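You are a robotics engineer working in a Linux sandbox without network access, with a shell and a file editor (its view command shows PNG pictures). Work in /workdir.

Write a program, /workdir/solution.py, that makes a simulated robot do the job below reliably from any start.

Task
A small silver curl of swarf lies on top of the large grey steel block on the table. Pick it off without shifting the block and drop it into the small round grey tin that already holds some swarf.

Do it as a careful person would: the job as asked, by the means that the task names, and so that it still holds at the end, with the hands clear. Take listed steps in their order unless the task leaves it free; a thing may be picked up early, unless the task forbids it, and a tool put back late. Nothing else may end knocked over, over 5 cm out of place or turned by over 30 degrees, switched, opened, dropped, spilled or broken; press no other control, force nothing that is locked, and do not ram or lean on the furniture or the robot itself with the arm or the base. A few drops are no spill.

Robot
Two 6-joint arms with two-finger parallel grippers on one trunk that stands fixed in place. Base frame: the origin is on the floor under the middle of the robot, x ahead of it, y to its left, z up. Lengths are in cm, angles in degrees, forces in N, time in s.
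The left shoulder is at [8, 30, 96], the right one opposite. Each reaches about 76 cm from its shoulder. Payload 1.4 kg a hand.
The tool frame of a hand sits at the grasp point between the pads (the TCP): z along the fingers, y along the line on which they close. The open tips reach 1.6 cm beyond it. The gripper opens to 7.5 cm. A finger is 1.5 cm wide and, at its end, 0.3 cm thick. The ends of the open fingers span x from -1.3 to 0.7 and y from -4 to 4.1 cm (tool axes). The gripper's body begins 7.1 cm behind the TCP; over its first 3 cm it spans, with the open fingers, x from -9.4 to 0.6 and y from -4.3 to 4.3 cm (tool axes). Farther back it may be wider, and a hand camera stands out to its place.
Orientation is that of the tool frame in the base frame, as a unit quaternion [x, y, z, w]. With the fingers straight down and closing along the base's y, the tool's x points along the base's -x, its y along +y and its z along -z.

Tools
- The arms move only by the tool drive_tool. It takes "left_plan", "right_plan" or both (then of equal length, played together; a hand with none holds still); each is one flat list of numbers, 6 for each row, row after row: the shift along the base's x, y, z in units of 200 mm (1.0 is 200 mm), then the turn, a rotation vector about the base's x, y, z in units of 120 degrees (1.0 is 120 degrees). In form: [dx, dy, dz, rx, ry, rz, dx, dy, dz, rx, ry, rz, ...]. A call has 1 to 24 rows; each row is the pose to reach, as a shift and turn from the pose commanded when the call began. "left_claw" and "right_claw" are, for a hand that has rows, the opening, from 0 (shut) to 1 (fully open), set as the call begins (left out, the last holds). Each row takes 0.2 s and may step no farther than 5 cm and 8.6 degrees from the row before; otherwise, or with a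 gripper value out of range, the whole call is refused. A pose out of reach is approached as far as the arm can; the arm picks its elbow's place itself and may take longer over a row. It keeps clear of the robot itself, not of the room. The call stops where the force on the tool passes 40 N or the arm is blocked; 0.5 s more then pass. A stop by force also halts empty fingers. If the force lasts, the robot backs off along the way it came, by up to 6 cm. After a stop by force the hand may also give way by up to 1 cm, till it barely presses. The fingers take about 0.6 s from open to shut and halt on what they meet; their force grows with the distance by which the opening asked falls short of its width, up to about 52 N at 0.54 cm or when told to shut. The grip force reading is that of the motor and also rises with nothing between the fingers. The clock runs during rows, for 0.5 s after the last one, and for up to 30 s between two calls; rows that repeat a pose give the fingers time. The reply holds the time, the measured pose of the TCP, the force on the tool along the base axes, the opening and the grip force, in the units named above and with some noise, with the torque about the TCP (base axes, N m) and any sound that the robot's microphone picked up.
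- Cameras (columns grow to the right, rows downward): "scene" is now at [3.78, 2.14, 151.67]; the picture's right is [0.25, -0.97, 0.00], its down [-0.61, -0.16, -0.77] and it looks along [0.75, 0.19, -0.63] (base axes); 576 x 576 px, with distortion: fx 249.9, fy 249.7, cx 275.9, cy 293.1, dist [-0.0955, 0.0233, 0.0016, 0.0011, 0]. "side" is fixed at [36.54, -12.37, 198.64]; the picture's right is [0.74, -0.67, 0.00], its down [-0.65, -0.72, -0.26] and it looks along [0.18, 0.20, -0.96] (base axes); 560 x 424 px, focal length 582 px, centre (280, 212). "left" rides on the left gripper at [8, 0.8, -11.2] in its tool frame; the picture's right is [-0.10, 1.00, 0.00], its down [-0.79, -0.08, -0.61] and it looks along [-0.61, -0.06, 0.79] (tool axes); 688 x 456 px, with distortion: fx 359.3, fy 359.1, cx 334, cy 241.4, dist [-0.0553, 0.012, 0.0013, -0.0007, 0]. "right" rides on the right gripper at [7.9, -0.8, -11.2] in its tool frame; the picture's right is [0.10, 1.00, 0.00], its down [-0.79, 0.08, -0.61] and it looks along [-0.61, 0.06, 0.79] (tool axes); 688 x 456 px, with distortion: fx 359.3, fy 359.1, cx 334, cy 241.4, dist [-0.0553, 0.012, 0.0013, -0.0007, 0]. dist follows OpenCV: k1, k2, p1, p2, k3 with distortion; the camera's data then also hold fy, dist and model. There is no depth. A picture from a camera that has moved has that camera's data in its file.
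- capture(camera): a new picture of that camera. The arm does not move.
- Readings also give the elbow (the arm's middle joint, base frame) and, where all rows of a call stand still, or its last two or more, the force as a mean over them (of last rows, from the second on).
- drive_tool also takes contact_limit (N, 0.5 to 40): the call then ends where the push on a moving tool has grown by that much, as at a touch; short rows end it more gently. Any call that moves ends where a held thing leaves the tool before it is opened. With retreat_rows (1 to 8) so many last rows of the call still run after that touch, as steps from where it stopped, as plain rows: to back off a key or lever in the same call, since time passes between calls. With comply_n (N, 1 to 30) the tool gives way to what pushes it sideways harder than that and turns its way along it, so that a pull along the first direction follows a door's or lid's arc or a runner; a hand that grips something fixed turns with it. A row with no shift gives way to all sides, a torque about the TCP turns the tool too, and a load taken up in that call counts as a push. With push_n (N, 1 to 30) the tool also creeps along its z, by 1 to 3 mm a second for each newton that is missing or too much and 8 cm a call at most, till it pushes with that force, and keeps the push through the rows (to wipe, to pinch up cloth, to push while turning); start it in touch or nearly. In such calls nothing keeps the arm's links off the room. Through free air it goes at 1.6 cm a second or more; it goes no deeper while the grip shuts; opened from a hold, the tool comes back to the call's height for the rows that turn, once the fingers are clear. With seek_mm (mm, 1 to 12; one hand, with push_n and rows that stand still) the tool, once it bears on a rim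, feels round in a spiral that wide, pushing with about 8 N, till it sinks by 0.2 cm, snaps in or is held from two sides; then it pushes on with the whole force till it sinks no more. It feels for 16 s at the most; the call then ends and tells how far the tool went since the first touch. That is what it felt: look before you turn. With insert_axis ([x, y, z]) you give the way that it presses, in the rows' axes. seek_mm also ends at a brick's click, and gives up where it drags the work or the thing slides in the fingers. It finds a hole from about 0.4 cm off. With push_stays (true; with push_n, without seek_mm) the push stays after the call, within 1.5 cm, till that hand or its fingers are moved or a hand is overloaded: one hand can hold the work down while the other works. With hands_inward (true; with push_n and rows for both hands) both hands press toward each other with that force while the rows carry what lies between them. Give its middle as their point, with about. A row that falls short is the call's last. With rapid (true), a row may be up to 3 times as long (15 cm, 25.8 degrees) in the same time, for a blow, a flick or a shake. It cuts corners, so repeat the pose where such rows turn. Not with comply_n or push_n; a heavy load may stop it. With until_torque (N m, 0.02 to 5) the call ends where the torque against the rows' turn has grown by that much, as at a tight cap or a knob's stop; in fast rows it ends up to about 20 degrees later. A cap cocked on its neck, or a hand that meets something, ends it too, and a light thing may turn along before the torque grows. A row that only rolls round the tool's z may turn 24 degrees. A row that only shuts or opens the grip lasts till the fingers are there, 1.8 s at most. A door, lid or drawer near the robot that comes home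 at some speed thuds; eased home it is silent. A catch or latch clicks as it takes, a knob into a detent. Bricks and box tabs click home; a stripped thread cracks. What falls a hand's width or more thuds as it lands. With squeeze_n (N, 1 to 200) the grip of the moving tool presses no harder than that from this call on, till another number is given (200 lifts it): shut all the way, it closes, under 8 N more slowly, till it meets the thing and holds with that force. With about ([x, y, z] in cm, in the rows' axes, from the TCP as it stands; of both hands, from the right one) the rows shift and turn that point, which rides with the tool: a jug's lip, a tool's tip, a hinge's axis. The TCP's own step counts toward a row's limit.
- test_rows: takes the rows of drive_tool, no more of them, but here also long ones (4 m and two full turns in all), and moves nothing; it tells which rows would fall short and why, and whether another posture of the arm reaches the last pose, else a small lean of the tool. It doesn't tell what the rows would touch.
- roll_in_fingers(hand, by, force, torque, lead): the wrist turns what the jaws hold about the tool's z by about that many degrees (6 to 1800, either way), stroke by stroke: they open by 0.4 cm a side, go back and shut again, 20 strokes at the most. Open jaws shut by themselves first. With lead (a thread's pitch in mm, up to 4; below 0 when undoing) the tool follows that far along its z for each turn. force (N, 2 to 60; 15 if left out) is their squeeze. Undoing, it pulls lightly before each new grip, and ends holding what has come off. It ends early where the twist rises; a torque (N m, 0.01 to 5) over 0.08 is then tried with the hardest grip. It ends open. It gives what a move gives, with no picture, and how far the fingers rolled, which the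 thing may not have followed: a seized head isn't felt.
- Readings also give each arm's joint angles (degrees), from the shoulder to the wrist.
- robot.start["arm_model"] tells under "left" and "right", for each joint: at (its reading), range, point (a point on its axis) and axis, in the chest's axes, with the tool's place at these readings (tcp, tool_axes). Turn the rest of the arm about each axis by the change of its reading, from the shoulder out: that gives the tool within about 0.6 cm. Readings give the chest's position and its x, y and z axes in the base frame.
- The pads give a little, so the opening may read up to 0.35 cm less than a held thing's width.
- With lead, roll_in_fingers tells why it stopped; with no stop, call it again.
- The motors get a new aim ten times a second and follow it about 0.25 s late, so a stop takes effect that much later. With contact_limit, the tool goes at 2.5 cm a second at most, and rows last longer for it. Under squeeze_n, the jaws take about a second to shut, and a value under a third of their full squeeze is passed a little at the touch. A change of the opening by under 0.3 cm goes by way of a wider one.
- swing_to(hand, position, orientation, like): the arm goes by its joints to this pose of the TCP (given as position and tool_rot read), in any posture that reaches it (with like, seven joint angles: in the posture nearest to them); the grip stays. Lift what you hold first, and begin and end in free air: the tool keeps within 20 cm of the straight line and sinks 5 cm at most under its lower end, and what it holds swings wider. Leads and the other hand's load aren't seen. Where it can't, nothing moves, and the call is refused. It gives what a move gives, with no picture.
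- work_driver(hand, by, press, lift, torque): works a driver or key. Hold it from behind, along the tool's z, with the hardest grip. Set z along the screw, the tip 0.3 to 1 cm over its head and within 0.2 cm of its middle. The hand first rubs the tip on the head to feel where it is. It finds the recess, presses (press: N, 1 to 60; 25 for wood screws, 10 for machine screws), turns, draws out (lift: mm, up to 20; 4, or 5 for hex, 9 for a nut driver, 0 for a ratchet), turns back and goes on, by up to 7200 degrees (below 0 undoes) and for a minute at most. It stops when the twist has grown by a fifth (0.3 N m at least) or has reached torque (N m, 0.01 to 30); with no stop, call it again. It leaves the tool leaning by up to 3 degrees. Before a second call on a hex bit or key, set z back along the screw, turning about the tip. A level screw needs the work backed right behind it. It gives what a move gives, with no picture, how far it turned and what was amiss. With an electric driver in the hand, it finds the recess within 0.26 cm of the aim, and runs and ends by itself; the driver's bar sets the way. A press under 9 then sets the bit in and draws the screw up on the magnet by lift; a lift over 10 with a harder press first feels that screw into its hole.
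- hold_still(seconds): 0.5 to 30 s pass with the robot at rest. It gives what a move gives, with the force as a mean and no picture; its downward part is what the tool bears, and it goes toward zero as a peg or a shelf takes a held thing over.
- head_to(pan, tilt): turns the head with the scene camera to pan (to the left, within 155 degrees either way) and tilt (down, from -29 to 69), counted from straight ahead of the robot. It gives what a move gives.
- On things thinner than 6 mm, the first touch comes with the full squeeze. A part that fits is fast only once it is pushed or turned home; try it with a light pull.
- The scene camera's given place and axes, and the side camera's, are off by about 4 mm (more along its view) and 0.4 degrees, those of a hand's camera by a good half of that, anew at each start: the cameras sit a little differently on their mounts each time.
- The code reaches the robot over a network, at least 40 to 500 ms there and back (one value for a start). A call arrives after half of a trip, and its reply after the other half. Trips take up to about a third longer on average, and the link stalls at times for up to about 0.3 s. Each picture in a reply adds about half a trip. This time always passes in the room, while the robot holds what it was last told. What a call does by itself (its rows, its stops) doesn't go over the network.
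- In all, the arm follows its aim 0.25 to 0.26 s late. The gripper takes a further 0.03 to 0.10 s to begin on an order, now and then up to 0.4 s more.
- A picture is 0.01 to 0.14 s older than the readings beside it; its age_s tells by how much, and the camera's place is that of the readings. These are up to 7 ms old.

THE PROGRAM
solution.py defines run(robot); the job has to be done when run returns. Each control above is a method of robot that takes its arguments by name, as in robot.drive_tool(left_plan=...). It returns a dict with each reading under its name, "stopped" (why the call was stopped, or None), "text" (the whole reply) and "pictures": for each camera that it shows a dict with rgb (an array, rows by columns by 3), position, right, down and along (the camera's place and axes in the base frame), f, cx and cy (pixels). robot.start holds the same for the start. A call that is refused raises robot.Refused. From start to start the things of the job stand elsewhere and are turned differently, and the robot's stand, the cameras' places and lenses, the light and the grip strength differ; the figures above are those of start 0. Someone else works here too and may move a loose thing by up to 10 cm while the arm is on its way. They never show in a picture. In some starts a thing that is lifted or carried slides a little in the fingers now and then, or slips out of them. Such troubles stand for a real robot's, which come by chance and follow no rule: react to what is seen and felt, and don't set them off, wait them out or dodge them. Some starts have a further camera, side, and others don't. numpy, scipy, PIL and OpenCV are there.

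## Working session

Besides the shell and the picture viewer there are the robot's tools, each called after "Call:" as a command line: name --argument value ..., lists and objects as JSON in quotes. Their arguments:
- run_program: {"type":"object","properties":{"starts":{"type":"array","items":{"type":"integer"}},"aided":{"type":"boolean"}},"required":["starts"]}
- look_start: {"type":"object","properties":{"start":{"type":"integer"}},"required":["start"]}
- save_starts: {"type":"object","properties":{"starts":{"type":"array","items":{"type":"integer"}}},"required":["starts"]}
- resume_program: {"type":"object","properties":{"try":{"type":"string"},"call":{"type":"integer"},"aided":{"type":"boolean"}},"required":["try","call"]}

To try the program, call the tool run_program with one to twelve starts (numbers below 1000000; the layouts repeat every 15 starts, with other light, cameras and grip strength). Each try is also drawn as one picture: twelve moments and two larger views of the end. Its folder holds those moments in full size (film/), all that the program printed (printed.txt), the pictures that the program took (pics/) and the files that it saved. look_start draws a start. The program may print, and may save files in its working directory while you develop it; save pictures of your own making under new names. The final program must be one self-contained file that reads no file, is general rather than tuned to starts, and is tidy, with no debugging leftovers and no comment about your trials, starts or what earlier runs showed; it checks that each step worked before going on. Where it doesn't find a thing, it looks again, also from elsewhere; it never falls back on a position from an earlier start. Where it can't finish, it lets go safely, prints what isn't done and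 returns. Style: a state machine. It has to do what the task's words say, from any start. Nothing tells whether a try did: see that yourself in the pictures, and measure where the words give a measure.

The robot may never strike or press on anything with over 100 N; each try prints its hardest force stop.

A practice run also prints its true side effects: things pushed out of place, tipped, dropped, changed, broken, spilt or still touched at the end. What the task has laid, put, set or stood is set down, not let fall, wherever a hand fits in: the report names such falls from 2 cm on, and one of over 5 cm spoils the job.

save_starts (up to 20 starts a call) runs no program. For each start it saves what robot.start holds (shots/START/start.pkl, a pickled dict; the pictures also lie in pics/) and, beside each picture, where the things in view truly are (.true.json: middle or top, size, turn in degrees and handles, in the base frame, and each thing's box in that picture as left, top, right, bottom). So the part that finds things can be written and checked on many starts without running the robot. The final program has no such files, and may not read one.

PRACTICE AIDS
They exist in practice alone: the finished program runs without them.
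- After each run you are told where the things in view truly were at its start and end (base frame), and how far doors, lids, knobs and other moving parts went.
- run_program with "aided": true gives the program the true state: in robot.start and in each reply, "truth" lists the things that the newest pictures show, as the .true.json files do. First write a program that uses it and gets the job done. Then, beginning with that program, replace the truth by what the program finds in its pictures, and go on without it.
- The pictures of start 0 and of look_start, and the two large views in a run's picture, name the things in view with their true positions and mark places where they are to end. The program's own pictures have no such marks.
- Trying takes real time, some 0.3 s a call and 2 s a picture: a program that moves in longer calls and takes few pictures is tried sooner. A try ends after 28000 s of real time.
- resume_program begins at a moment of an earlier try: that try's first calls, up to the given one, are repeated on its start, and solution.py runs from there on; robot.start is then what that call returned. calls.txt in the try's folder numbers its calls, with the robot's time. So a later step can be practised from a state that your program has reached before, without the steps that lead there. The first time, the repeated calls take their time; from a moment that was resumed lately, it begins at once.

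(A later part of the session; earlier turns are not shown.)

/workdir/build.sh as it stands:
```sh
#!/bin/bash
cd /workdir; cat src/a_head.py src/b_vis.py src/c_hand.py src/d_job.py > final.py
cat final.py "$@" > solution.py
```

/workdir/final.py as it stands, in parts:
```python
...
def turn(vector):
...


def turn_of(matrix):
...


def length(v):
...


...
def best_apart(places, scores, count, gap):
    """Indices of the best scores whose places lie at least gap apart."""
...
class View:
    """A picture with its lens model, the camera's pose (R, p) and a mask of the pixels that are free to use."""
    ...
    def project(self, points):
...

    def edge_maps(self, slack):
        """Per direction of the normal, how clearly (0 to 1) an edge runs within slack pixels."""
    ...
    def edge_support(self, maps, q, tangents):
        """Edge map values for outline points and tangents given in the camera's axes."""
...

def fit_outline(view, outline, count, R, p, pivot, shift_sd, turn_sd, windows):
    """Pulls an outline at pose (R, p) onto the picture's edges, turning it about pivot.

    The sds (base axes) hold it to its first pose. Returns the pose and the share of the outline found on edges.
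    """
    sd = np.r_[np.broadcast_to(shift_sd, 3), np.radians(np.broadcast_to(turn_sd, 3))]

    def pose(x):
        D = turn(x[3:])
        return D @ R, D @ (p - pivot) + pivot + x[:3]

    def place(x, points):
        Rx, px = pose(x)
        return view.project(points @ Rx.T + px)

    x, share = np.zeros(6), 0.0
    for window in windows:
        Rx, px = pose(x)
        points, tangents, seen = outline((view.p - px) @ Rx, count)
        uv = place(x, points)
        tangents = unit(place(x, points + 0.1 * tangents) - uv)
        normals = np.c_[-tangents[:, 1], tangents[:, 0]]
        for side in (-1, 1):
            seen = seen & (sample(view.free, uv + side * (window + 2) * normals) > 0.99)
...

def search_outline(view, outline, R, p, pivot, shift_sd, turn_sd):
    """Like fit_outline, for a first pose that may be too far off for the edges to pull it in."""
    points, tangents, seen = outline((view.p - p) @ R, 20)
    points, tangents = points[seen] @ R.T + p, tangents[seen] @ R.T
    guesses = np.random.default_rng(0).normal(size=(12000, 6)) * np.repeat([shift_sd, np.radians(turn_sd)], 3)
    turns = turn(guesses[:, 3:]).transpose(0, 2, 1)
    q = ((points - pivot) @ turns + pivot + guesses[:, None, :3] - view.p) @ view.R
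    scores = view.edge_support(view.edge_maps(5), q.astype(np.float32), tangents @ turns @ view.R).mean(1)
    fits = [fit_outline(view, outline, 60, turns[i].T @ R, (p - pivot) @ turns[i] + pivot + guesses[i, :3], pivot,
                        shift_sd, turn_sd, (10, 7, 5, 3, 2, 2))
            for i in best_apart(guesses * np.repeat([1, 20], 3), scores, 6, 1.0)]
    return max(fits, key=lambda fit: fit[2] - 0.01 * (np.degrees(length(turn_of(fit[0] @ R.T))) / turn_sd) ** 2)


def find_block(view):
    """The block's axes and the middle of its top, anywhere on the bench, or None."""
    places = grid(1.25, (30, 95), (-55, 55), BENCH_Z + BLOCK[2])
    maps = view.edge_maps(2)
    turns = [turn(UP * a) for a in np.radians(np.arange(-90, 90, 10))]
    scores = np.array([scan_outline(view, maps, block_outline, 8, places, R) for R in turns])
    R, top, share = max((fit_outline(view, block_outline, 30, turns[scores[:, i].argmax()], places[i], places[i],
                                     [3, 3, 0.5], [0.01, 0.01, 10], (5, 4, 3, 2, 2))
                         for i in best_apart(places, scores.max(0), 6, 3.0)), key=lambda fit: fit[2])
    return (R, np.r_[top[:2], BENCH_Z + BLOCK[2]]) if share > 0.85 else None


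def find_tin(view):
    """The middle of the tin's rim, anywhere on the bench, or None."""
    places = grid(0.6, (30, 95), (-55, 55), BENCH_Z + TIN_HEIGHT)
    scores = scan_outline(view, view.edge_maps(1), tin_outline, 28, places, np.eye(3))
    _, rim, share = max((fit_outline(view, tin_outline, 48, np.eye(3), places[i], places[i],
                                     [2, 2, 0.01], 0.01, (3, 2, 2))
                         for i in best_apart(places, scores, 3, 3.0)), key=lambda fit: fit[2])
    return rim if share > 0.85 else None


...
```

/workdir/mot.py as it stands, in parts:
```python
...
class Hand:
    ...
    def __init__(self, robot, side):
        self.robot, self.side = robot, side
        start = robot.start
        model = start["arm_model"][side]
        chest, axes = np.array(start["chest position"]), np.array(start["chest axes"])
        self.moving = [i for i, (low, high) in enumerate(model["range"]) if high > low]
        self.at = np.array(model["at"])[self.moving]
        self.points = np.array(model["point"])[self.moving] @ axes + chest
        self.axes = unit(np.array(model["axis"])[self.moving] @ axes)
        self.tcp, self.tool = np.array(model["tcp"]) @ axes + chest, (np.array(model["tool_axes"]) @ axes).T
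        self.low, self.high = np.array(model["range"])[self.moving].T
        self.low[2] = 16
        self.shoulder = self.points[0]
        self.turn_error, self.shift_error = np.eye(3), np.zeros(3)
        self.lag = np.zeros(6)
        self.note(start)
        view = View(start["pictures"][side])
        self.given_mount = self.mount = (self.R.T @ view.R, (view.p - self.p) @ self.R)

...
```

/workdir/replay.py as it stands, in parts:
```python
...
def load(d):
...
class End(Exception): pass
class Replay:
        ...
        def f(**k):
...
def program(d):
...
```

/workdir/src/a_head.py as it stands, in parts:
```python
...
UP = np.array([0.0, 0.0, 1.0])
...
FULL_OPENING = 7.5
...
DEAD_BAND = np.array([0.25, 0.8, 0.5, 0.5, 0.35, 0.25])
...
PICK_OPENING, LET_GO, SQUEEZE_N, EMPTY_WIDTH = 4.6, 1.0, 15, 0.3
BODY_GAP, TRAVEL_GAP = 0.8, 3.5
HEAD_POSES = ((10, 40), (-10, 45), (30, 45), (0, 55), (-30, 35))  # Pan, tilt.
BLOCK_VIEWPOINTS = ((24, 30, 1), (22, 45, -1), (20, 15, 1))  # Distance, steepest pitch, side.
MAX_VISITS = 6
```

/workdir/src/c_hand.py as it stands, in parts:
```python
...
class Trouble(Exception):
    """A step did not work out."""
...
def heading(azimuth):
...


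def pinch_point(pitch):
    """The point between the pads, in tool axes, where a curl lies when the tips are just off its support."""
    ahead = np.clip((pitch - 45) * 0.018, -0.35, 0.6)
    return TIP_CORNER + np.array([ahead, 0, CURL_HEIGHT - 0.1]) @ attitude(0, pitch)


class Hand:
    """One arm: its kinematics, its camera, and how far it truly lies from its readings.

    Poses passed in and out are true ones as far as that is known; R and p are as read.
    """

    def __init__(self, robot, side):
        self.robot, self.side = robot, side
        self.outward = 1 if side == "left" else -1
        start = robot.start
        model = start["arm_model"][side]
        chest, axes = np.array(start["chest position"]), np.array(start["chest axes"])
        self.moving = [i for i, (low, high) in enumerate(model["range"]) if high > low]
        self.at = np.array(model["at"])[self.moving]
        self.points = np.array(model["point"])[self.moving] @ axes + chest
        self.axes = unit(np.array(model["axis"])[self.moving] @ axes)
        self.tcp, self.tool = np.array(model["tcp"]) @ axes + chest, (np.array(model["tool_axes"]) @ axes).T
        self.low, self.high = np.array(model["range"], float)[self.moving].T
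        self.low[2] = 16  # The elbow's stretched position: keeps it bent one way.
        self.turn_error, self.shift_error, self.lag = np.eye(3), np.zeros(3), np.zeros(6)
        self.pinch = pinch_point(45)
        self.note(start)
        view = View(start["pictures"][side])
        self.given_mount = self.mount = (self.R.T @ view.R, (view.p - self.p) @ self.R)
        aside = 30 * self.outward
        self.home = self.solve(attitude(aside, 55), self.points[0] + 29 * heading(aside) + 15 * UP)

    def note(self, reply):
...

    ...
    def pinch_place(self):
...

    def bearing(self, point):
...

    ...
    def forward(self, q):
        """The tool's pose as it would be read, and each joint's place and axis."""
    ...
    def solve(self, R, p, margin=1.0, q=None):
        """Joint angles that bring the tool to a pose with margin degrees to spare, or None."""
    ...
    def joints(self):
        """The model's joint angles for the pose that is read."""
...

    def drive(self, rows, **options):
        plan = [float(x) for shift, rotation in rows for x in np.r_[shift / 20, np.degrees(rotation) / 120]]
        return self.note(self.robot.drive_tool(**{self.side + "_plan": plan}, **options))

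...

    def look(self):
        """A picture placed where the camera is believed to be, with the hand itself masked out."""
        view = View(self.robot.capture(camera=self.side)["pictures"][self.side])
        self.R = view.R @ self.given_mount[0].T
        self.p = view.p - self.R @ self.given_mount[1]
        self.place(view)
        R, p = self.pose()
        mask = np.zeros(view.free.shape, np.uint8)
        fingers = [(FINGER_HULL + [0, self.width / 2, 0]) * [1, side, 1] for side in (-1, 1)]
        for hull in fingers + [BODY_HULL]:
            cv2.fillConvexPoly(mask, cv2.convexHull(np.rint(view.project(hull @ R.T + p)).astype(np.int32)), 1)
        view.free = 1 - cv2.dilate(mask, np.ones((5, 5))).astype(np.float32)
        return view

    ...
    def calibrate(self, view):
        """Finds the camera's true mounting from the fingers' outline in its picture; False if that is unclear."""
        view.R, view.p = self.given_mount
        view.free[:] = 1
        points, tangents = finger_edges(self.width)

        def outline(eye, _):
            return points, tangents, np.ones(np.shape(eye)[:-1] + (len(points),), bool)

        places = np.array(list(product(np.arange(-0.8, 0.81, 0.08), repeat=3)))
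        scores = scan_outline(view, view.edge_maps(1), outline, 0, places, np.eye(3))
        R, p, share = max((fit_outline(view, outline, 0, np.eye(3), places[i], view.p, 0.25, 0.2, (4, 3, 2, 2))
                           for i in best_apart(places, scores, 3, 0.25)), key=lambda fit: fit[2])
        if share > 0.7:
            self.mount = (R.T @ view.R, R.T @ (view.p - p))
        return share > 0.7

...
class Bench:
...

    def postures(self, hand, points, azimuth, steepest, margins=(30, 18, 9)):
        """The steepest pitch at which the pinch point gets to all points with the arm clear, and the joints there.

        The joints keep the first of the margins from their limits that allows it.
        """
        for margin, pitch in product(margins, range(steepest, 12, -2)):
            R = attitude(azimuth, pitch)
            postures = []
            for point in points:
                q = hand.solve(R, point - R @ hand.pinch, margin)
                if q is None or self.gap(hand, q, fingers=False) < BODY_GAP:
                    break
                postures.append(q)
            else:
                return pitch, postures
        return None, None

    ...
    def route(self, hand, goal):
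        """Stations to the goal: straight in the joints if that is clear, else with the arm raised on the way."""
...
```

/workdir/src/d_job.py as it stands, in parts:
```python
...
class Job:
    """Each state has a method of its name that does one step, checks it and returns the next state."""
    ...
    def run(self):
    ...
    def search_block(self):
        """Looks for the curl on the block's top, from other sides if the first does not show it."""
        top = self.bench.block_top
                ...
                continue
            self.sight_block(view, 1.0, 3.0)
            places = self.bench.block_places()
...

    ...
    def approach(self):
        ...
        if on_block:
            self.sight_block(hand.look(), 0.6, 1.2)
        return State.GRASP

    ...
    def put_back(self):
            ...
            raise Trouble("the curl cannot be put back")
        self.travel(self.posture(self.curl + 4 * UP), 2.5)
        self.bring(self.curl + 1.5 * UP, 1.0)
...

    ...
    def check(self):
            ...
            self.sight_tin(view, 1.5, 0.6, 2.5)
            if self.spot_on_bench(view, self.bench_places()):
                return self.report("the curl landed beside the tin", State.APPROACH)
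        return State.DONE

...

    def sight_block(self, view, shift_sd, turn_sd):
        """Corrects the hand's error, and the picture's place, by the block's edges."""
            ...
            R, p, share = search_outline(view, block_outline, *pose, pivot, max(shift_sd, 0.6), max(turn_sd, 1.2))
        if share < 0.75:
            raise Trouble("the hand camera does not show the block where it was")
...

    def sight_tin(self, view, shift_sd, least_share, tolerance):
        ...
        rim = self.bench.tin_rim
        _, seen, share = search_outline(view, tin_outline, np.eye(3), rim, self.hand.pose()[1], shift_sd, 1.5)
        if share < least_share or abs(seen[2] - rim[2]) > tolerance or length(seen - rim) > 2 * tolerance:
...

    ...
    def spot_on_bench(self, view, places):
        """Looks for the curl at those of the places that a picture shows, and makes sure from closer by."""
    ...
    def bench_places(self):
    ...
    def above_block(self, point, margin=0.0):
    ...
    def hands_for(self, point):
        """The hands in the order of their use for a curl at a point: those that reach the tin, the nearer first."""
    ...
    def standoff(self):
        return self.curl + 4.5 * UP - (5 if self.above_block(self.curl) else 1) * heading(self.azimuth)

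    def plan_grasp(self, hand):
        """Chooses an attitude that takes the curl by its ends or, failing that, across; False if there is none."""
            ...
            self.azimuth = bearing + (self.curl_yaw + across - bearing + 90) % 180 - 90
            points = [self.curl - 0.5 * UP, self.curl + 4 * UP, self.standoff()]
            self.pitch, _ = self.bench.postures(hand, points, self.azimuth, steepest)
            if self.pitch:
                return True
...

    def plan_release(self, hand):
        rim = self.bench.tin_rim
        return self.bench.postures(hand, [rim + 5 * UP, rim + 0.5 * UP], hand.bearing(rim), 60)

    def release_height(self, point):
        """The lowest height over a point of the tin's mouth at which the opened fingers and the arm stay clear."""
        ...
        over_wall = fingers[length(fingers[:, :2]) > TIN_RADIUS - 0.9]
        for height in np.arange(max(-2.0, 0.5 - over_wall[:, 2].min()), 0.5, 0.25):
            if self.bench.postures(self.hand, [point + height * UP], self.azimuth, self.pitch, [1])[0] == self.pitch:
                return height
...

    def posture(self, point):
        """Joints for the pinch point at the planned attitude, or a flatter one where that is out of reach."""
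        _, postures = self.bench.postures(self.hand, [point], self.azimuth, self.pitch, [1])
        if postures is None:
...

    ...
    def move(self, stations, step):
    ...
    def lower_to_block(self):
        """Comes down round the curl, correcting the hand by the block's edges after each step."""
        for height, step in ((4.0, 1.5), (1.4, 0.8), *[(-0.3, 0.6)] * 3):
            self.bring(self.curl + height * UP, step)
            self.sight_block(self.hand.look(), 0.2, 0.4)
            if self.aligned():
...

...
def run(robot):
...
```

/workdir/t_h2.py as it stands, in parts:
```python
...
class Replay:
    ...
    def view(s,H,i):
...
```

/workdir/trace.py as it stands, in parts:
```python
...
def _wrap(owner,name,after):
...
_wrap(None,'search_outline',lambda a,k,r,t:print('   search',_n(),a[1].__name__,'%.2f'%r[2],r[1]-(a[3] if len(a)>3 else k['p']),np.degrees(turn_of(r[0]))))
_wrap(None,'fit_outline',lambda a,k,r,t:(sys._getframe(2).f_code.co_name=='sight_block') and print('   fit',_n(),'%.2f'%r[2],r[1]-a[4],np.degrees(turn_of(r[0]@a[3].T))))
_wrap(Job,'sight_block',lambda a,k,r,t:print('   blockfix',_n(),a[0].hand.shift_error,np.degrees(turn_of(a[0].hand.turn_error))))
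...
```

```bash
cd /workdir && python3 - <<'E'
def sub(s,a,b):
    assert s.count(a)==1,(s.count(a),a)
    return s.replace(a,b)
p='src/b_vis.py'; s=open(p).read()
s=sub(s,'''def fit_outline(view, outline, count, R, p, pivot, shift_sd, turn_sd, windows):
    """Pulls an outline at pose (R, p) onto the picture's edges, turning it about pivot.

    The sds (base axes) hold it to its first pose. Returns the pose and the share of the outline found on edges.
    """
    sd = np.r_[np.broadcast_to(shift_sd, 3), np.radians(np.broadcast_to(turn_sd, 3))]

''','''def spread(shift, degrees):
    """Standard deviations of a pose: along the base axes, then about them. Each takes one number or three."""
    return np.r_[np.broadcast_to(shift, 3), np.radians(np.broadcast_to(degrees, 3))]


def fit_outline(view, outline, count, R, p, pivot, sd, windows, guess=np.zeros(6)):
    """Pulls an outline onto the picture's edges, from a guess of its shift and its turn about pivot.

    What the edges leave open stays as in the pose (R, p), which is known within sd.
    Returns the new pose and the share of the outline found on edges.
    """

''')
s=sub(s,"x, share = np.zeros(6), 0.0","x, share = guess, 0.0")
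a=s.index("def search_outline"); b=s.index("def find_block")
s=s[:a]+'''def search_outline(view, outline, R, p, pivot, sd):
    """Like fit_outline, for a pose that may be too far off for the edges to pull it in."""
    points, tangents, seen = outline((view.p - p) @ R, 20)
    points, tangents = points[seen] @ R.T + p, tangents[seen] @ R.T
    guesses = np.random.default_rng(0).normal(size=(12000, 6)) * sd
    turns = turn(guesses[:, 3:]).transpose(0, 2, 1)
    q = ((points - pivot) @ turns + pivot + guesses[:, None, :3] - view.p) @ view.R
    scores = view.edge_support(view.edge_maps(5), q.astype(np.float32), tangents @ turns @ view.R).mean(1)
    fits = [fit_outline(view, outline, 60, R, p, pivot, sd, (10, 7, 5, 3, 2, 2), guesses[i])
            for i in best_apart(guesses / sd, scores, 6, 1.0)]
    return max(fits, key=lambda fit: fit[2] - 0.01 * length(turn_of(fit[0] @ R.T) / sd[3:]) ** 2)


'''+s[b:]
s=sub(s,"[3, 3, 0.5], [0.01, 0.01, 10], (5, 4, 3, 2, 2))","spread([3, 3, 0.5], [0.01, 0.01, 10]), (5, 4, 3, 2, 2))")
s=sub(s,"[2, 2, 0.01], 0.01, (3, 2, 2))","spread([2, 2, 0.01], 0.01), (3, 2, 2))")
open(p,'w').write(s)

p='src/c_hand.py'; s=open(p).read()
s=sub(s,"(pitch - 45) * 0.018, -0.35, 0.6)","(pitch - 45) * 0.018, -0.55, 0.6)")
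s=sub(s,'''    Poses passed in and out are true ones as far as that is known; R and p are as read.
''','''    Poses passed in and out are true ones as far as that is known; R and p are as read, and aim holds the joint
    angles of the pose last commanded.
''')
s=sub(s,"self.turn_error, self.shift_error, self.lag = np.eye(3), np.zeros(3), np.zeros(6)","self.turn_error, self.shift_error = np.eye(3), np.zeros(3)")
s=sub(s,'''        self.note(start)
''','''        self.note(start)
        self.aim = self.joints()
''')
a=s.index("    def drive(self"); b=s.index("    def look(self")
s=s[:a]+'''    def drive(self, aims, **options):
        """Commands one row for each set of joint angles. Returns why the call was stopped, or None."""
        R0, p0, _, _ = self.forward(self.aim)
        plan = [float(x) for R, p, _, _ in map(self.forward, aims)
                for x in np.r_[(p - p0) / 20, np.degrees(turn_of(R @ R0.T)) / 120]]
        stopped = self.note(self.robot.drive_tool(**{self.side + "_plan": plan}, **options))["stopped"]
        self.aim = self.joints() if stopped else aims[-1]
        return stopped

    def path(self, stations, step):
        """Joint angles, row by row, through joint-space stations: step cm a row at most, easing in and out."""
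        dense = np.vstack([stations[0]] + [np.linspace(a, b, 21)[1:] for a, b in zip(stations, stations[1:])])
        poses = [self.forward(q) for q in dense]
        tool_rows = [max(length(b[1] - a[1]) / step, np.degrees(length(turn_of(b[0] @ a[0].T))) / 6.5, 1e-6)
                     for a, b in zip(poses, poses[1:])]
        joint_rows = np.abs(np.diff(dense, axis=0)).max(1) / (2 * step)
        rows = np.r_[0, np.cumsum(np.maximum(tool_rows, joint_rows))]
        marks = np.linspace(0, rows[-1], int(np.ceil(rows[-1])) + 1)
        marks = np.convolve(np.r_[0, 0, marks, marks[-1], marks[-1], marks[-1]], [0.25, 0.5, 0.25], "valid")
        return np.column_stack([np.interp(marks, rows, joint) for joint in dense.T])

    def follow(self, stations, step=3.5):
        """Moves through joint-space stations and comes to rest. Returns why it stopped, or None.

        Each joint is led by the angle by which friction makes it trail its command: the angle measured at the start
        while it goes a little further the same way, else its usual one.
        """
        path = self.path([self.joints(), *stations], step)
        aims, lead = [], self.aim - path[0]
        way = np.sign(lead) * (np.abs(lead) > 0.4 * DEAD_BAND)
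        for q, moved in zip(path[1:], np.diff(path, axis=0)):
            rate = np.abs(moved) / np.where(np.sign(moved) == way, 6.0, 0.3)
            lead = lead + np.minimum(rate, 0.6) * (DEAD_BAND * np.sign(moved) - lead)
            aims.append(q + lead)
        for chunk in np.array_split(np.array(aims), -(-len(aims) // 24)):
            stopped = self.drive(chunk)
            if stopped:
                return stopped
        self.settle()
        return None

    def settle(self):
        """Waits till the soft arm has come to rest."""
        for _ in range(4):
            before = self.p
            self.note(self.robot.hold_still(seconds=0.5))
            if length(self.p - before) < 0.08:
                break

    def nudge(self, shift):
        R, p, _, _ = self.forward(self.aim)
        q = self.solve(self.turn_error @ R, p + self.shift_error + shift, q=self.aim)
        if q is None or self.drive([q, q]):
            raise Trouble("the arm does not get where it should")

    def touch_down(self, depth):
        """Sinks in small steps till the fingertips rest on something; False if they do not within depth."""
        heights = [self.p[2]]
        while heights[0] - heights[-1] < depth:
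            self.nudge(-0.4 * UP)
            heights.append(self.p[2])
            if len(heights) > 2 and heights[-3] - heights[-1] < 0.25:
                self.nudge(0.4 * UP)
                return True
        return False

    def grip(self, width):
        self.drive([self.aim] * 6, squeeze_n=SQUEEZE_N, **{self.side + "_claw": min(1.0, width / FULL_OPENING)})

'''+s[b:]
s=sub(s,'''        R, p, share = max((fit_outline(view, outline, 0, np.eye(3), places[i], view.p, 0.25, 0.2, (4, 3, 2, 2))
''','''        R, p, share = max((fit_outline(view, outline, 0, np.eye(3), places[i], view.p, spread(0.25, 0.2), (4, 3, 2, 2))
''')
s=sub(s,'''    def postures(self, hand, points, azimuth, steepest, margins=(30, 18, 9)):
        """The steepest pitch at which the pinch point gets to all points with the arm clear, and the joints there.
''','''    def postures(self, hand, points, azimuth, pitches, margins):
        """The first pitch at which the pinch point gets to all points with the arm clear, and the joints there.
''')
s=sub(s,"product(margins, range(steepest, 12, -2))","product(margins, pitches)")
open(p,'w').write(s)

p='src/d_job.py'; s=open(p).read()
s=sub(s,"self.sight_block(view, 1.0, 3.0)","self.sight_block(view, spread(1.0, 3.0))")
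s=sub(s,"self.sight_block(hand.look(), 0.6, 1.2)","self.sight_block(hand.look(), spread(0.7, 1.5))")
s=sub(s,"self.sight_block(self.hand.look(), 0.2, 0.4)","self.sight_block(self.hand.look(), spread([0.2, 0.2, 0.4], 0.5))")
a=s.index("    def sight_block(self"); b=s.index("        if share < 0.75:")
s=s[:a]+'''    def sight_block(self, view, sd):
        """Corrects the hand's error, and the picture's place, by the block's edges."""
        pose = self.bench.block_axes, self.bench.block_top
        R, p, share = search_outline(view, block_outline, *pose, self.hand.pose()[1], sd)
'''+s[b:]
s=sub(s,"rim, self.hand.pose()[1], shift_sd, 1.5)","rim, self.hand.pose()[1], spread(shift_sd, 1.5))")
s=sub(s,'''        return self.curl + 4.5 * UP - (5 if self.above_block(self.curl) else 1) * heading(self.azimuth)
''','''        """Where the approach ends. At the block, the camera sees both its ends from there, which tells how far it is."""
        if self.above_block(self.curl):
            return (self.curl + self.bench.block_top) / 2 + 3.5 * UP - 9 * heading(self.azimuth)
        return self.curl + 4.5 * UP - heading(self.azimuth)
''')
s=sub(s,'''            points = [self.curl - 0.5 * UP, self.curl + 4 * UP, self.standoff()]
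            self.pitch, _ = self.bench.postures(hand, points, self.azimuth, steepest)
''','''            points = [self.curl - 0.5 * UP, self.curl + 3.5 * UP, self.standoff()]
            self.pitch, _ = self.bench.postures(hand, points, self.azimuth, range(steepest, 13, -2), JOINT_MARGINS)
''')
s=sub(s,'''        return self.bench.postures(hand, [rim + 5 * UP, rim + 0.5 * UP], hand.bearing(rim), 60)
''','''        points = [rim + 5 * UP, rim + 0.5 * UP]
        return self.bench.postures(hand, points, hand.bearing(rim), range(60, 13, -2), JOINT_MARGINS)
''')
s=sub(s,"max(-2.0, 0.5 - over_wall","max(-2.0, 0.8 - over_wall")
s=sub(s,"self.azimuth, self.pitch, [1])[0] == self.pitch:","self.azimuth, [self.pitch], [1])[0]:")
s=sub(s,"[point], self.azimuth, self.pitch, [1])","[point], self.azimuth, range(self.pitch, 3, -2), [4, 1])")
s=sub(s,"((4.0, 1.5), (1.4, 0.8),","((3.5, 1.5), (1.4, 0.8),")
s=sub(s,"self.posture(self.curl + 4 * UP), 2.5)","self.posture(self.curl + 3.5 * UP), 2.5)")
open(p,'w').write(s)
p='src/a_head.py'; s=open(p).read()
s=sub(s,"BODY_GAP, TRAVEL_GAP = 0.8, 3.5\n","BODY_GAP, TRAVEL_GAP = 0.8, 3.5\nJOINT_MARGINS = (26, 18, 9)\n")
open(p,'w').write(s)
p='trace.py'; s=open(p).read()
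s='\n'.join(l for l in s.split('\n') if not l.startswith("_wrap(None,'fit_outline'"))
open(p,'w').write(s)
E
./build.sh trace.py; awk 'length>120{print FILENAME": "FNR}' final.py
cat > t_plan.py <<'E'
exec(open('final.py').read())
import pickle,json,time,sys,os
np.set_printoptions(precision=0,suppress=True,linewidth=200)
class Rb: pass
for s in range(15):
    d=pickle.load(open(f'shots/{s}/start.pkl','rb')); r=Rb(); r.start=d
    th=json.load(open(f'shots/{s}/pics/000_scene.true.json'))['things']
    b=np.array([t for t in th if 'block' in t['name']][0]['centre'])+[0,0,8.3]; tin=np.array([t for t in th if 'tin' in t['name']][0]['centre'])+[0,0,2.5]
    J=Job(r); B=J.bench; B.block_axes,B.block_top,B.tin_rim=np.eye(3),b,tin
    J.curl,J.curl_yaw=b+[-1.7,-6,.55],0.
    t=time.process_time(); H=J.hand=J.hands_for(b)[0]; ok=J.plan_grasp(H); t=time.process_time()-t
    H.pinch=pinch_point(J.pitch); q=J.posture(J.standoff()); R,p,_,_=H.forward(q); v=View(d['pictures'][H.side]); v.R,v.p=R@H.mount[0],R@H.mount[1]+p
    uv=v.project(b+np.array([[-3.25,-8.9,0],[-3.25,8.9,0],[-3.25,8.9,-3]])); p1=J.pitch
    J.azimuth=H.bearing(tin); J.pitch,_=J.plan_release(H); H.width=2.3
    print(s,H.side,'grasp',p1,q,uv.ravel(),'drop',J.pitch,'%.1f'%J.release_height(tin+.6*heading(J.azimuth)),'cpu %.1f'%t)
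E
python3 t_plan.py
```

```text
final.py: 923
0 left grasp 24 [ 27.  15.  81.  21. 114.  11.] [231. 135. 548. 107. 549.  49.] drop 42 -1.3 cpu 0.3
1 left grasp 42 [ 23.   4.  80.  51. 107.  16.] [241. 169. 539. 143. 532.  95.] drop 46 -1.6 cpu 0.1
2 left grasp 18 [ 25.  17.  83.  10. 114.   8.] [222. 119. 550.  89. 554.  27.] drop 38 -1.0 cpu 0.3
3 left grasp 20 [ 26.  16.  82.  13. 114.   9.] [230. 124. 553.  94. 557.  33.] drop 40 -1.1 cpu 0.3
4 left grasp 28 [ 37.  12.  80.  32. 122.  20.] [231. 141. 542. 114. 542.  58.] drop 26 0.4 cpu 0.5
5 left grasp 40 [ 45.   5.  79.  57. 123.  33.] [237. 167. 535. 141. 529.  92.] drop 54 -2.0 cpu 0.1
6 left grasp 30 [ 17.  10.  82.  29. 104.   9.] [233. 147. 542. 120. 540.  66.] drop 60 -2.0 cpu 0.2
7 left grasp 14 [ 31.  22.  80.   4. 120.   8.] [220. 114. 554.  82. 561.  17.] drop 46 -1.4 cpu 0.5
8 left grasp 42 [ 36.   0.  83.  55. 116.  26.] [242. 169. 539. 144. 532.  96.] drop 56 -2.0 cpu 0.0
9 left grasp 36 [ 41.  10.  75.  48. 122.  27.] [240. 157. 542. 130. 537.  79.] drop 30 -0.6 cpu 0.3
10 left grasp 24 [ 26.  15.  80.  21. 114.  11.] [231. 132. 549. 104. 551.  45.] drop 32 -0.6 cpu 0.4
11 left grasp 30 [ 20.  10.  81.  30. 107.  10.] [232. 146. 541. 118. 539.  63.] drop 34 -0.8 cpu 0.3
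12 left grasp 44 [ 25.  -1.  83.  55. 108.  18.] [244. 175. 539. 150. 531. 103.] drop 56 -2.0 cpu 0.0
13 left grasp 18 [ 25.  18.  82.  10. 114.   8.] [224. 119. 552.  89. 557.  27.] drop 56 -2.0 cpu 0.2
14 left grasp 42 [ 33.   5.  78.  54. 114.  24.] [242. 170. 539. 144. 532.  96.] drop 42 -1.2 cpu 0.1
```

```bash
cd /workdir && sed -i 's|"""Where the approach ends. At the block, the camera sees both its ends from there, which tells how far it is."""|"""Where the approach ends. At the block the camera sees both ends from there, which gives the distance."""|' src/d_job.py && ./build.sh trace.py; awk 'length>120{print FILENAME": "FNR}' final.py
```

```text
(no output)
```

Call:
run_program --starts '[32,33,37,34]'

```text
start 32: the program ran to its end; ended at 110 s after 44 calls; force stops 0; side effects: none; picture: runs/014_start32/film.png
truly, at the start (base frame, cm): swarf curl middle [67.5, 9.0, 107.1], turned -90.0 degrees; swarf tin middle [49.5, -15.5, 92.5], turned 178.0 degrees; paint brush middle [68.0, -41.0, 90.8], turned -82.0 degrees; large grey steel block middle [69.2, 15.0, 98.3], turned -90.0 degrees
truly, at the end (base frame, cm): swarf curl middle [49.3, -15.7, 92.0], turned -137.0 degrees; swarf tin middle [49.5, -15.5, 92.5], turned 178.0 degrees; swarf curl middle [49.1, -17.6, 90.9], turned -173.0 degrees; swarf curl middle [49.5, -16.3, 90.9], turned -179.0 degrees; swarf curl middle [49.2, -14.8, 90.9], turned 175.0 degrees; swarf curl middle [49.6, -13.5, 90.9], turned 169.0 degrees; paint brush middle [68.0, -41.0, 90.8], turned -82.0 degrees; blue shop rag middle [72.2, 51.8, 90.1], its own corners [[60.6, 62.7, 90.1], [61.2, 40.9, 90.1], [83.2, 41.4, 90.1], [82.6, 63.2, 90.1]], 100% lying open
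truly, parts that move: front vice jaw slides from -12 (shut) to 22 (open) mm: 0.4 at the start, 0.4 to 0.4 on the way, 0.4 at the end; red plate lock lever turns from 0 (shut) to 60 (open) degrees: 0 at the start, 0 to 0 on the way, 0 at the end; brass vice spindle turns from -3960 (shut) to 2160 (open) degrees: -65 at the start, -65 to -65 on the way, -65 at the end; back vice jaw slides from -12 (shut) to 22 (open) mm: 0.4 at the start, 0.4 to 0.4 on the way, 0.4 at the end
Done: the curl is in the tin.

start 33: the program ran to its end; ended at 96 s after 44 calls; force stops 0; side effects: none; picture: runs/014_start33/film.png
truly, at the start (base frame, cm): swarf curl middle [66.4, 9.0, 107.1], turned -90.0 degrees; swarf tin middle [52.1, -10.8, 92.5], turned 137.0 degrees; swarf curl middle [50.5, -12.1, 90.9], turned 146.0 degrees; swarf curl middle [51.6, -11.3, 90.9], turned 140.0 degrees; swarf curl middle [52.3, -10.1, 90.9], turned 134.0 degrees; swarf curl middle [53.5, -9.3, 90.9], turned 128.0 degrees; paint brush middle [68.0, -41.0, 90.8], turned -82.0 degrees; large grey steel block middle [68.1, 15.0, 98.3], turned -90.0 degrees
truly, at the end (base frame, cm): swarf curl middle [50.6, -9.4, 90.9], turned -120.0 degrees; swarf tin middle [52.1, -10.8, 92.5], turned 137.0 degrees; paint brush middle [68.0, -41.0, 90.8], turned -82.0 degrees; swarf curl middle [50.5, -12.1, 90.9], turned 146.0 degrees; swarf curl middle [51.6, -11.4, 90.9], turned 140.0 degrees; blue shop rag middle [72.2, 51.8, 90.1], its own corners [[60.6, 62.7, 90.1], [61.2, 40.9, 90.1], [83.2, 41.4, 90.1], [82.6, 63.2, 90.1]], 100% lying open; swarf curl middle [52.3, -10.1, 90.9], turned 134.0 degrees
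truly, parts that move: front vice jaw slides from -12 (shut) to 22 (open) mm: 0.4 at the start, 0.4 to 0.4 on the way, 0.4 at the end; red plate lock lever turns from 0 (shut) to 60 (open) degrees: 0 at the start, 0 to 0 on the way, 0 at the end; brass vice spindle turns from -3960 (shut) to 2160 (open) degrees: -65 at the start, -65 to -65 on the way, -65 at the end; back vice jaw slides from -12 (shut) to 22 (open) mm: 0.4 at the start, 0.4 to 0.4 on the way, 0.4 at the end
Done: the curl is in the tin.

start 37: the program ran to its end; ended at 99 s after 43 calls; force stops 0; side effects: none; picture: runs/014_start37/film.png
truly, at the start (base frame, cm): swarf curl middle [67.8, 4.0, 107.1], turned -90.0 degrees; swarf tin middle [54.4, -3.3, 92.5], turned 66.0 degrees; swarf curl middle [53.8, -3.0, 90.9], turned 69.0 degrees; swarf curl middle [52.7, -2.2, 90.9], turned 75.0 degrees; swarf curl middle [56.2, -4.1, 90.9], turned 57.0 degrees; swarf curl middle [55.1, -3.3, 90.9], turned 63.0 degrees; large grey steel block middle [69.5, 10.0, 98.3], turned -90.0 degrees; red T-handle vice wrench middle [79.4, -15.1, 91.2], turned -85.0 degrees
truly, at the end (base frame, cm): swarf curl middle [52.7, -4.8, 91.6], turned -116.0 degrees; swarf tin middle [54.4, -3.3, 92.5], turned 66.0 degrees
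Done: the curl is in the tin.

start 34: the program ran to its end; ended at 100 s after 45 calls; force stops 0; side effects: none; picture: runs/014_start34/film.png
truly, at the start (base frame, cm): swarf curl middle [58.3, 3.7, 107.1], turned -90.0 degrees; swarf tin middle [52.6, -21.4, 92.5], turned -133.0 degrees; swarf curl middle [51.1, -20.0, 90.9], turned -142.0 degrees; swarf curl middle [51.9, -21.2, 90.9], turned -136.0 degrees; swarf curl middle [53.1, -21.9, 90.9], turned -130.0 degrees; swarf curl middle [53.9, -23.0, 90.9], turned -124.0 degrees; large grey steel block middle [60.0, 9.7, 98.3], turned -90.0 degrees; red T-handle vice wrench middle [69.9, -15.4, 91.2], turned -85.0 degrees; paint brush middle [68.0, -41.0, 90.8], turned -82.0 degrees
truly, at the end (base frame, cm): swarf curl middle [52.7, -21.4, 92.0], turned -138.0 degrees; swarf tin middle [52.6, -21.4, 92.5], turned -133.0 degrees; swarf curl middle [51.9, -21.2, 90.9], turned -136.0 degrees; swarf curl middle [53.9, -23.0, 90.9], turned -124.0 degrees; swarf curl middle [51.1, -20.0, 90.9], turned -142.0 degrees; swarf curl middle [53.1, -21.9, 90.9], turned -130.0 degrees; paint brush middle [68.0, -41.0, 90.8], turned -82.0 degrees
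truly, parts that move: red plate lock lever turns from 0 (shut) to 60 (open) degrees: 0 at the start, 0 to 0 on the way, 0 at the end
Done: the curl is in the tin.
```

```bash
cd /workdir; cat > brief.py <<'E'
import sys,re
for d in sys.argv[1:]:
    t=open(d+'/out.txt').read(); print('##',d, re.findall(r'APPROACH -> GRASP.*?(az \S+ pitch \d+)',t))
    print('  search',' | '.join('%s %s'%(a[0],b) for a,b in re.findall(r'search \d+ (\w+) (\S+)',t)),' curl',re.findall(r"curl \d+ (\S+) .*next \['(.*?)'",t))
    print('  err',*[re.sub(r'\s+',' ',x) for x in re.findall(r'blockfix \d+ (\[.*?\])',t)])
    print('  miss',*[re.sub(r'\s+',' ',x) for x in re.findall(r'miss (\[.*?\])',t)])
    print('  al',*[re.sub(r'\s+',' ',x) for x in re.findall(r'aligned \w+ (\[.*?\])',t)][1:], *re.findall(r'(?:Setback|!!).*',t))
E
python3 brief.py runs/014_*
cat > held.py <<'E'
"""held.py out.png runs...: crop of the held curl in the first picture after the grasp, with the planned pinch point"""
from replay import *
ims=[]
for d in sys.argv[2:]:
    log=load(d); G=program(d); rb=Replay(log); J=G['Job'](rb)
    def stop(view,*a,J=J):
        R,p=J.hand.pose(); uv=view.project(p+(J.hand.pinch+np.array([[0,0,0],[0,-1.15,0],[0,1.15,0],[0,0,.5],[0,0,-.5]]))@R.T)
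        img=list(log[rb.i][2]['pictures'].values())[0]['rgb'][...,::-1]; c=uv[0].astype(int)
        crop=cv2.resize(np.clip(img[c[1]-40:c[1]+40,c[0]-50:c[0]+50]**.8*3.2,0,255).astype(np.uint8),None,fx=3,fy=3,interpolation=cv2.INTER_CUBIC)
        for u,v in (uv-c+[50.33,40.33])*3: cv2.circle(crop,(int(u),int(v)),2,(0,0,255),-1)
        cv2.putText(crop,d.split('start')[1],(3,15),0,.5,(0,255,255),1); ims.append(crop); raise End()
    J.sight_tin=stop
    try:
        with contextlib.redirect_stdout(io.StringIO()): J.run()
    except End: pass
n=4
while len(ims)%n: ims.append(0*ims[0])
cv2.imwrite(sys.argv[1],np.vstack([np.hstack(ims[i:i+n]) for i in range(0,len(ims),n)]))
E
python3 held.py view/m3.png runs/014_*
```

```text
## runs/014_start32 ['az 3 pitch 18']
  search b 0.96 | b 0.99 | b 0.93 | b 0.95 | b 0.95 | t 0.97 | t 0.91 | t 0.91  curl [('0.81', '0.37'), ('0.33', '0.31')]
  err [ 1.08 0.93 -1.85] [ 1.43 1.14 -1.69] [ 1.37 0.84 -1.86] [ 1.36 0.78 -1.96] [ 1.37 0.82 -1.95]
  miss [ 0.03 -0.01 -0.09] [ 0.05 -0.03 -0.33] [0.11 0.1 0.26] [-0. -0.03 -0.04] [ 0.08 -0.19 0.69] [ 0.02 0.03 -0.22] [-0.01 -0.02 -0.11]
  al [-0.03 -0.04 1.05] [0.03 0.15 0.08]
## runs/014_start33 ['az 3 pitch 20']
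  search b 0.98 | b 0.99 | b 0.99 | b 0.92 | b 0.98 | t 0.98 | t 0.88 | t 0.93  curl [('0.81', '0.39'), ('0.46', '0.40')]
  err [ 1.61 -0.05 -2.14] [ 2.11 0.32 -1.94] [ 2.05 0.01 -2.01] [ 2.05 0.01 -2.15] [ 2.05 0.03 -2.14]
  miss [-0.07 0.01 -0.16] [ 0.06 -0.04 -0.2 ] [0.11 0.1 0.25] [ 0.03 0.02 -0.14] [ 0.34 -0.27 0.71] [ 0.1 0.09 -0.3 ] [-0.07 -0.06 -0.28]
  al [ 0.01 -0.06 1.13] [0.06 0.15 0.06]
## runs/014_start34 ['az 0.0 pitch 28']
  search b 0.92 | b 0.99 | b 1.00 | b 1.00 | b 0.99 | t 0.95 | t 0.97 | t 0.96  curl [('0.72', '0.39'), ('0.37', '0.33')]
  err [0.26 0.81 0.64] [0.3 0.53 0.05] [ 0.22 0.2 -0.03] [ 0.22 0.21 -0.11] [ 0.25 0.32 -0.13]
  miss [ 0.07 -0.1 -0.24] [ 0.13 0.01 -0.06] [0.08 0.03 0.25] [ 0.02 -0. -0.28] [-0.16 0.15 0.13] [0.1 0.09 0.03] [ 0.1 0.07 -0.32]
  al [0.11 0.01 1.32] [ 0.1 0.11 -0. ]
## runs/014_start37 ['az 0.0 pitch 14']
  search b 0.88 | b 0.89 | b 0.93 | b 0.94 | b 0.95 | t 0.86 | t 0.90 | t 0.82  curl [('0.79', '0.38'), ('0.37', '0.36')]
  err [0.36 1.32 0.09] [ 0.85 0.89 -0.54] [ 0.78 0.66 -0.57] [ 0.77 0.61 -0.68] [ 0.79 0.67 -0.66]
  miss [-0.03 0.07 -0.16] [-0.03 -0.01 -0.36] [ 0.04 -0.03 0.21] [ 0.07 -0.01 -0.25] [-0.11 0.23 -1.1 ] [-0.04 0.02 -0.23] [-0.08 -0.02 -0.19]
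  al [-0.09 -0.07 1.05] [-0.01 0.04 0.04]
```

View /workdir/view/m3.png

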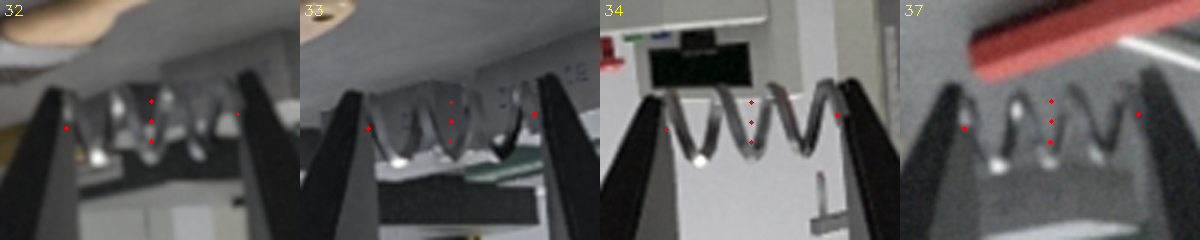

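```bash
cd /workdir && grep -h "   curl" runs/014_start33/out.txt runs/013_start33/out.txt; cat > showcurl.py <<'E'
"""showcurl.py out.png run:call ... : marks the best curl match in these pictures"""
from replay import *
ims=[]
for a in sys.argv[2:]:
    d,c=a.split(':'); c=int(c); log=load(d); G=program(d); rb=Replay(log,c); f=G['find_curl']
    def g(view,places,count,least,f=f):
        r=f(view,places,count,0)
        if rb.i==c:
            img=np.clip(list(log[c][2]['pictures'].values())[0]['rgb'][...,::-1]**.8*3.2,0,255).astype(np.uint8).copy()
            for u,v in view.project(places[::7]): img[int(v),int(u)]=(0,255,0)
            if r: cv2.circle(img,tuple(view.project(r[0]).astype(int).tolist()),24,(0,0,255),1)
            ims.append(img)
        return f(view,places,count,least)
    G['find_curl']=g
    try:
        with contextlib.redirect_stdout(io.StringIO()): G['run'](rb)
    except End: pass
if len(ims)%2: ims.append(0*ims[0])
cv2.imwrite(sys.argv[1],np.vstack([np.hstack(ims[i:i+2]) for i in range(0,len(ims),2)]))
E
c=$(grep "   curl" runs/014_start33/out.txt | tail -1 | awk '{print $2}'); c2=$(grep "   curl" runs/014_start34/out.txt | tail -1 | awk '{print $2}'); python3 showcurl.py view/m4.png runs/014_start33:$c runs/014_start34:$c2
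```

```text
   curl 10 0.81 [ 67.75   8.65 107.15] 3.0 next ['0.39']
   curl 42 0.46 [65.47  5.61 90.55] -3.0 next ['0.40']
   curl 10 0.82 [ 67.69   8.64 107.15] 3.0 next ['0.36']
   curl 39 0.74 [ 67.71   8.63 107.15] 3.0 next ['0.33']
   curl 79 0.43 [64.52  6.45 90.55] -3.0 next ['0.41']
```

View /workdir/view/m4.png

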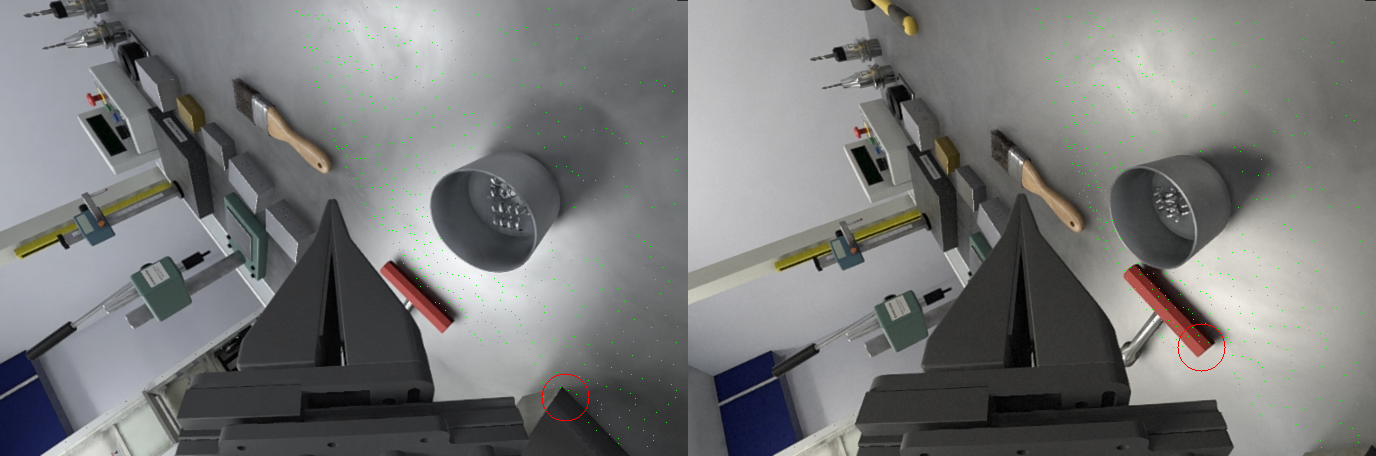

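```bash
cd /workdir && cat t_helix.py | head -50; python3 - <<'E'
import pickle
for f in ('blockviews.pkl','tableviews.pkl'):
    D=pickle.load(open(f,'rb')); print(f,len(D),type(D[0]),[type(x) for x in D[0]] if not isinstance(D[0],dict) else D[0].keys())
E
```

```text
from t_h2 import *
from scipy.optimize import minimize
D=[]
for r,k,d,pb in pickle.load(open('blockviews.pkl','rb')):
    v=View.__new__(View); v.__dict__=d
    if k==0 or r[-2:] in('t5','t8','t1','12'):
        g=v.rgb.mean(2).astype(np.uint8); bg=cv2.morphologyEx(g,cv2.MORPH_CLOSE,np.ones((9,9)))
        D.append((v,pb,cv2.GaussianBlur(np.clip((bg.astype(np.float32)-g)/(bg+10.),0,.4).astype(np.float32),(0,0),.8)))
def helix(c,r,L,n,ph,h):
    t=np.linspace(-.5,.5,100); a=h*2*np.pi*n*t+ph
    return c+np.c_[r*np.sin(a),L*t,r*np.cos(a)]
res=[]
for h in(1,-1):
  for ph in np.arange(0,6.28,.8):
    f=lambda x:-np.mean([sample(m,v.project(helix(pb+[-1.7,-6,.55]+x[:3],*x[3:],h))).mean() for v,pb,m in D])
    o=minimize(f,[0,0,0,.45,2.2,3.5,ph],method='Nelder-Mead',options=dict(maxfev=500,initial_simplex=np.array([0,0,0,.45,2.2,3.5,ph])+np.vstack([np.zeros(7),np.diag([.05,.05,.05,.03,.1,.1,.3])]))); res.append((o.fun,h,o.x))
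for r in sorted(res,key=lambda r:r[0])[:8]: print(r)
blockviews.pkl 28 <class 'tuple'> [<class 'str'>, <class 'int'>, <class 'dict'>, <class 'numpy.ndarray'>]
tableviews.pkl 26 <class 'tuple'> [<class 'str'>, <class 'int'>, <class 'dict'>, <class 'numpy.ndarray'>, <class 'tuple'>]
```

```bash
cd /workdir && python3 - <<'E'
p='src/d_job.py'; s=open(p).read()
a='''            if self.spot_on_bench(view, self.bench_places()):
'''
b='''            places = self.bench_places()
            if self.spot_on_bench(view, places[length(places - self.bench.tin_rim) < 15]):
'''
assert a in s; open(p,'w').write(s.replace(a,b))
E
cat > st_slip.py <<'E'

_travel=Job.travel; _done=[]
def _slip_travel(self,goal,step=3.5):
    if self.holding and not _done:
        _done.append(1); f=FRACTION
        st=self.bench.route(self.hand,goal); P=self.hand.path([self.hand.joints(),*st],step)
        if f>0: self.hand.follow(list(P[2:max(4,int(f*len(P))):2]),step)
        print('STAGED slip at',self.hand.pinch_place()); self.hand.grip(4.0); self.hand.grip(0)
        self.move([self.hand.joints()],step)
    _travel(self,goal,step)
Job.travel=_slip_travel
E
echo "FRACTION=0.55" > st_f.py; ./build.sh trace.py st_slip.py st_f.py
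```

```text
(no output)
```

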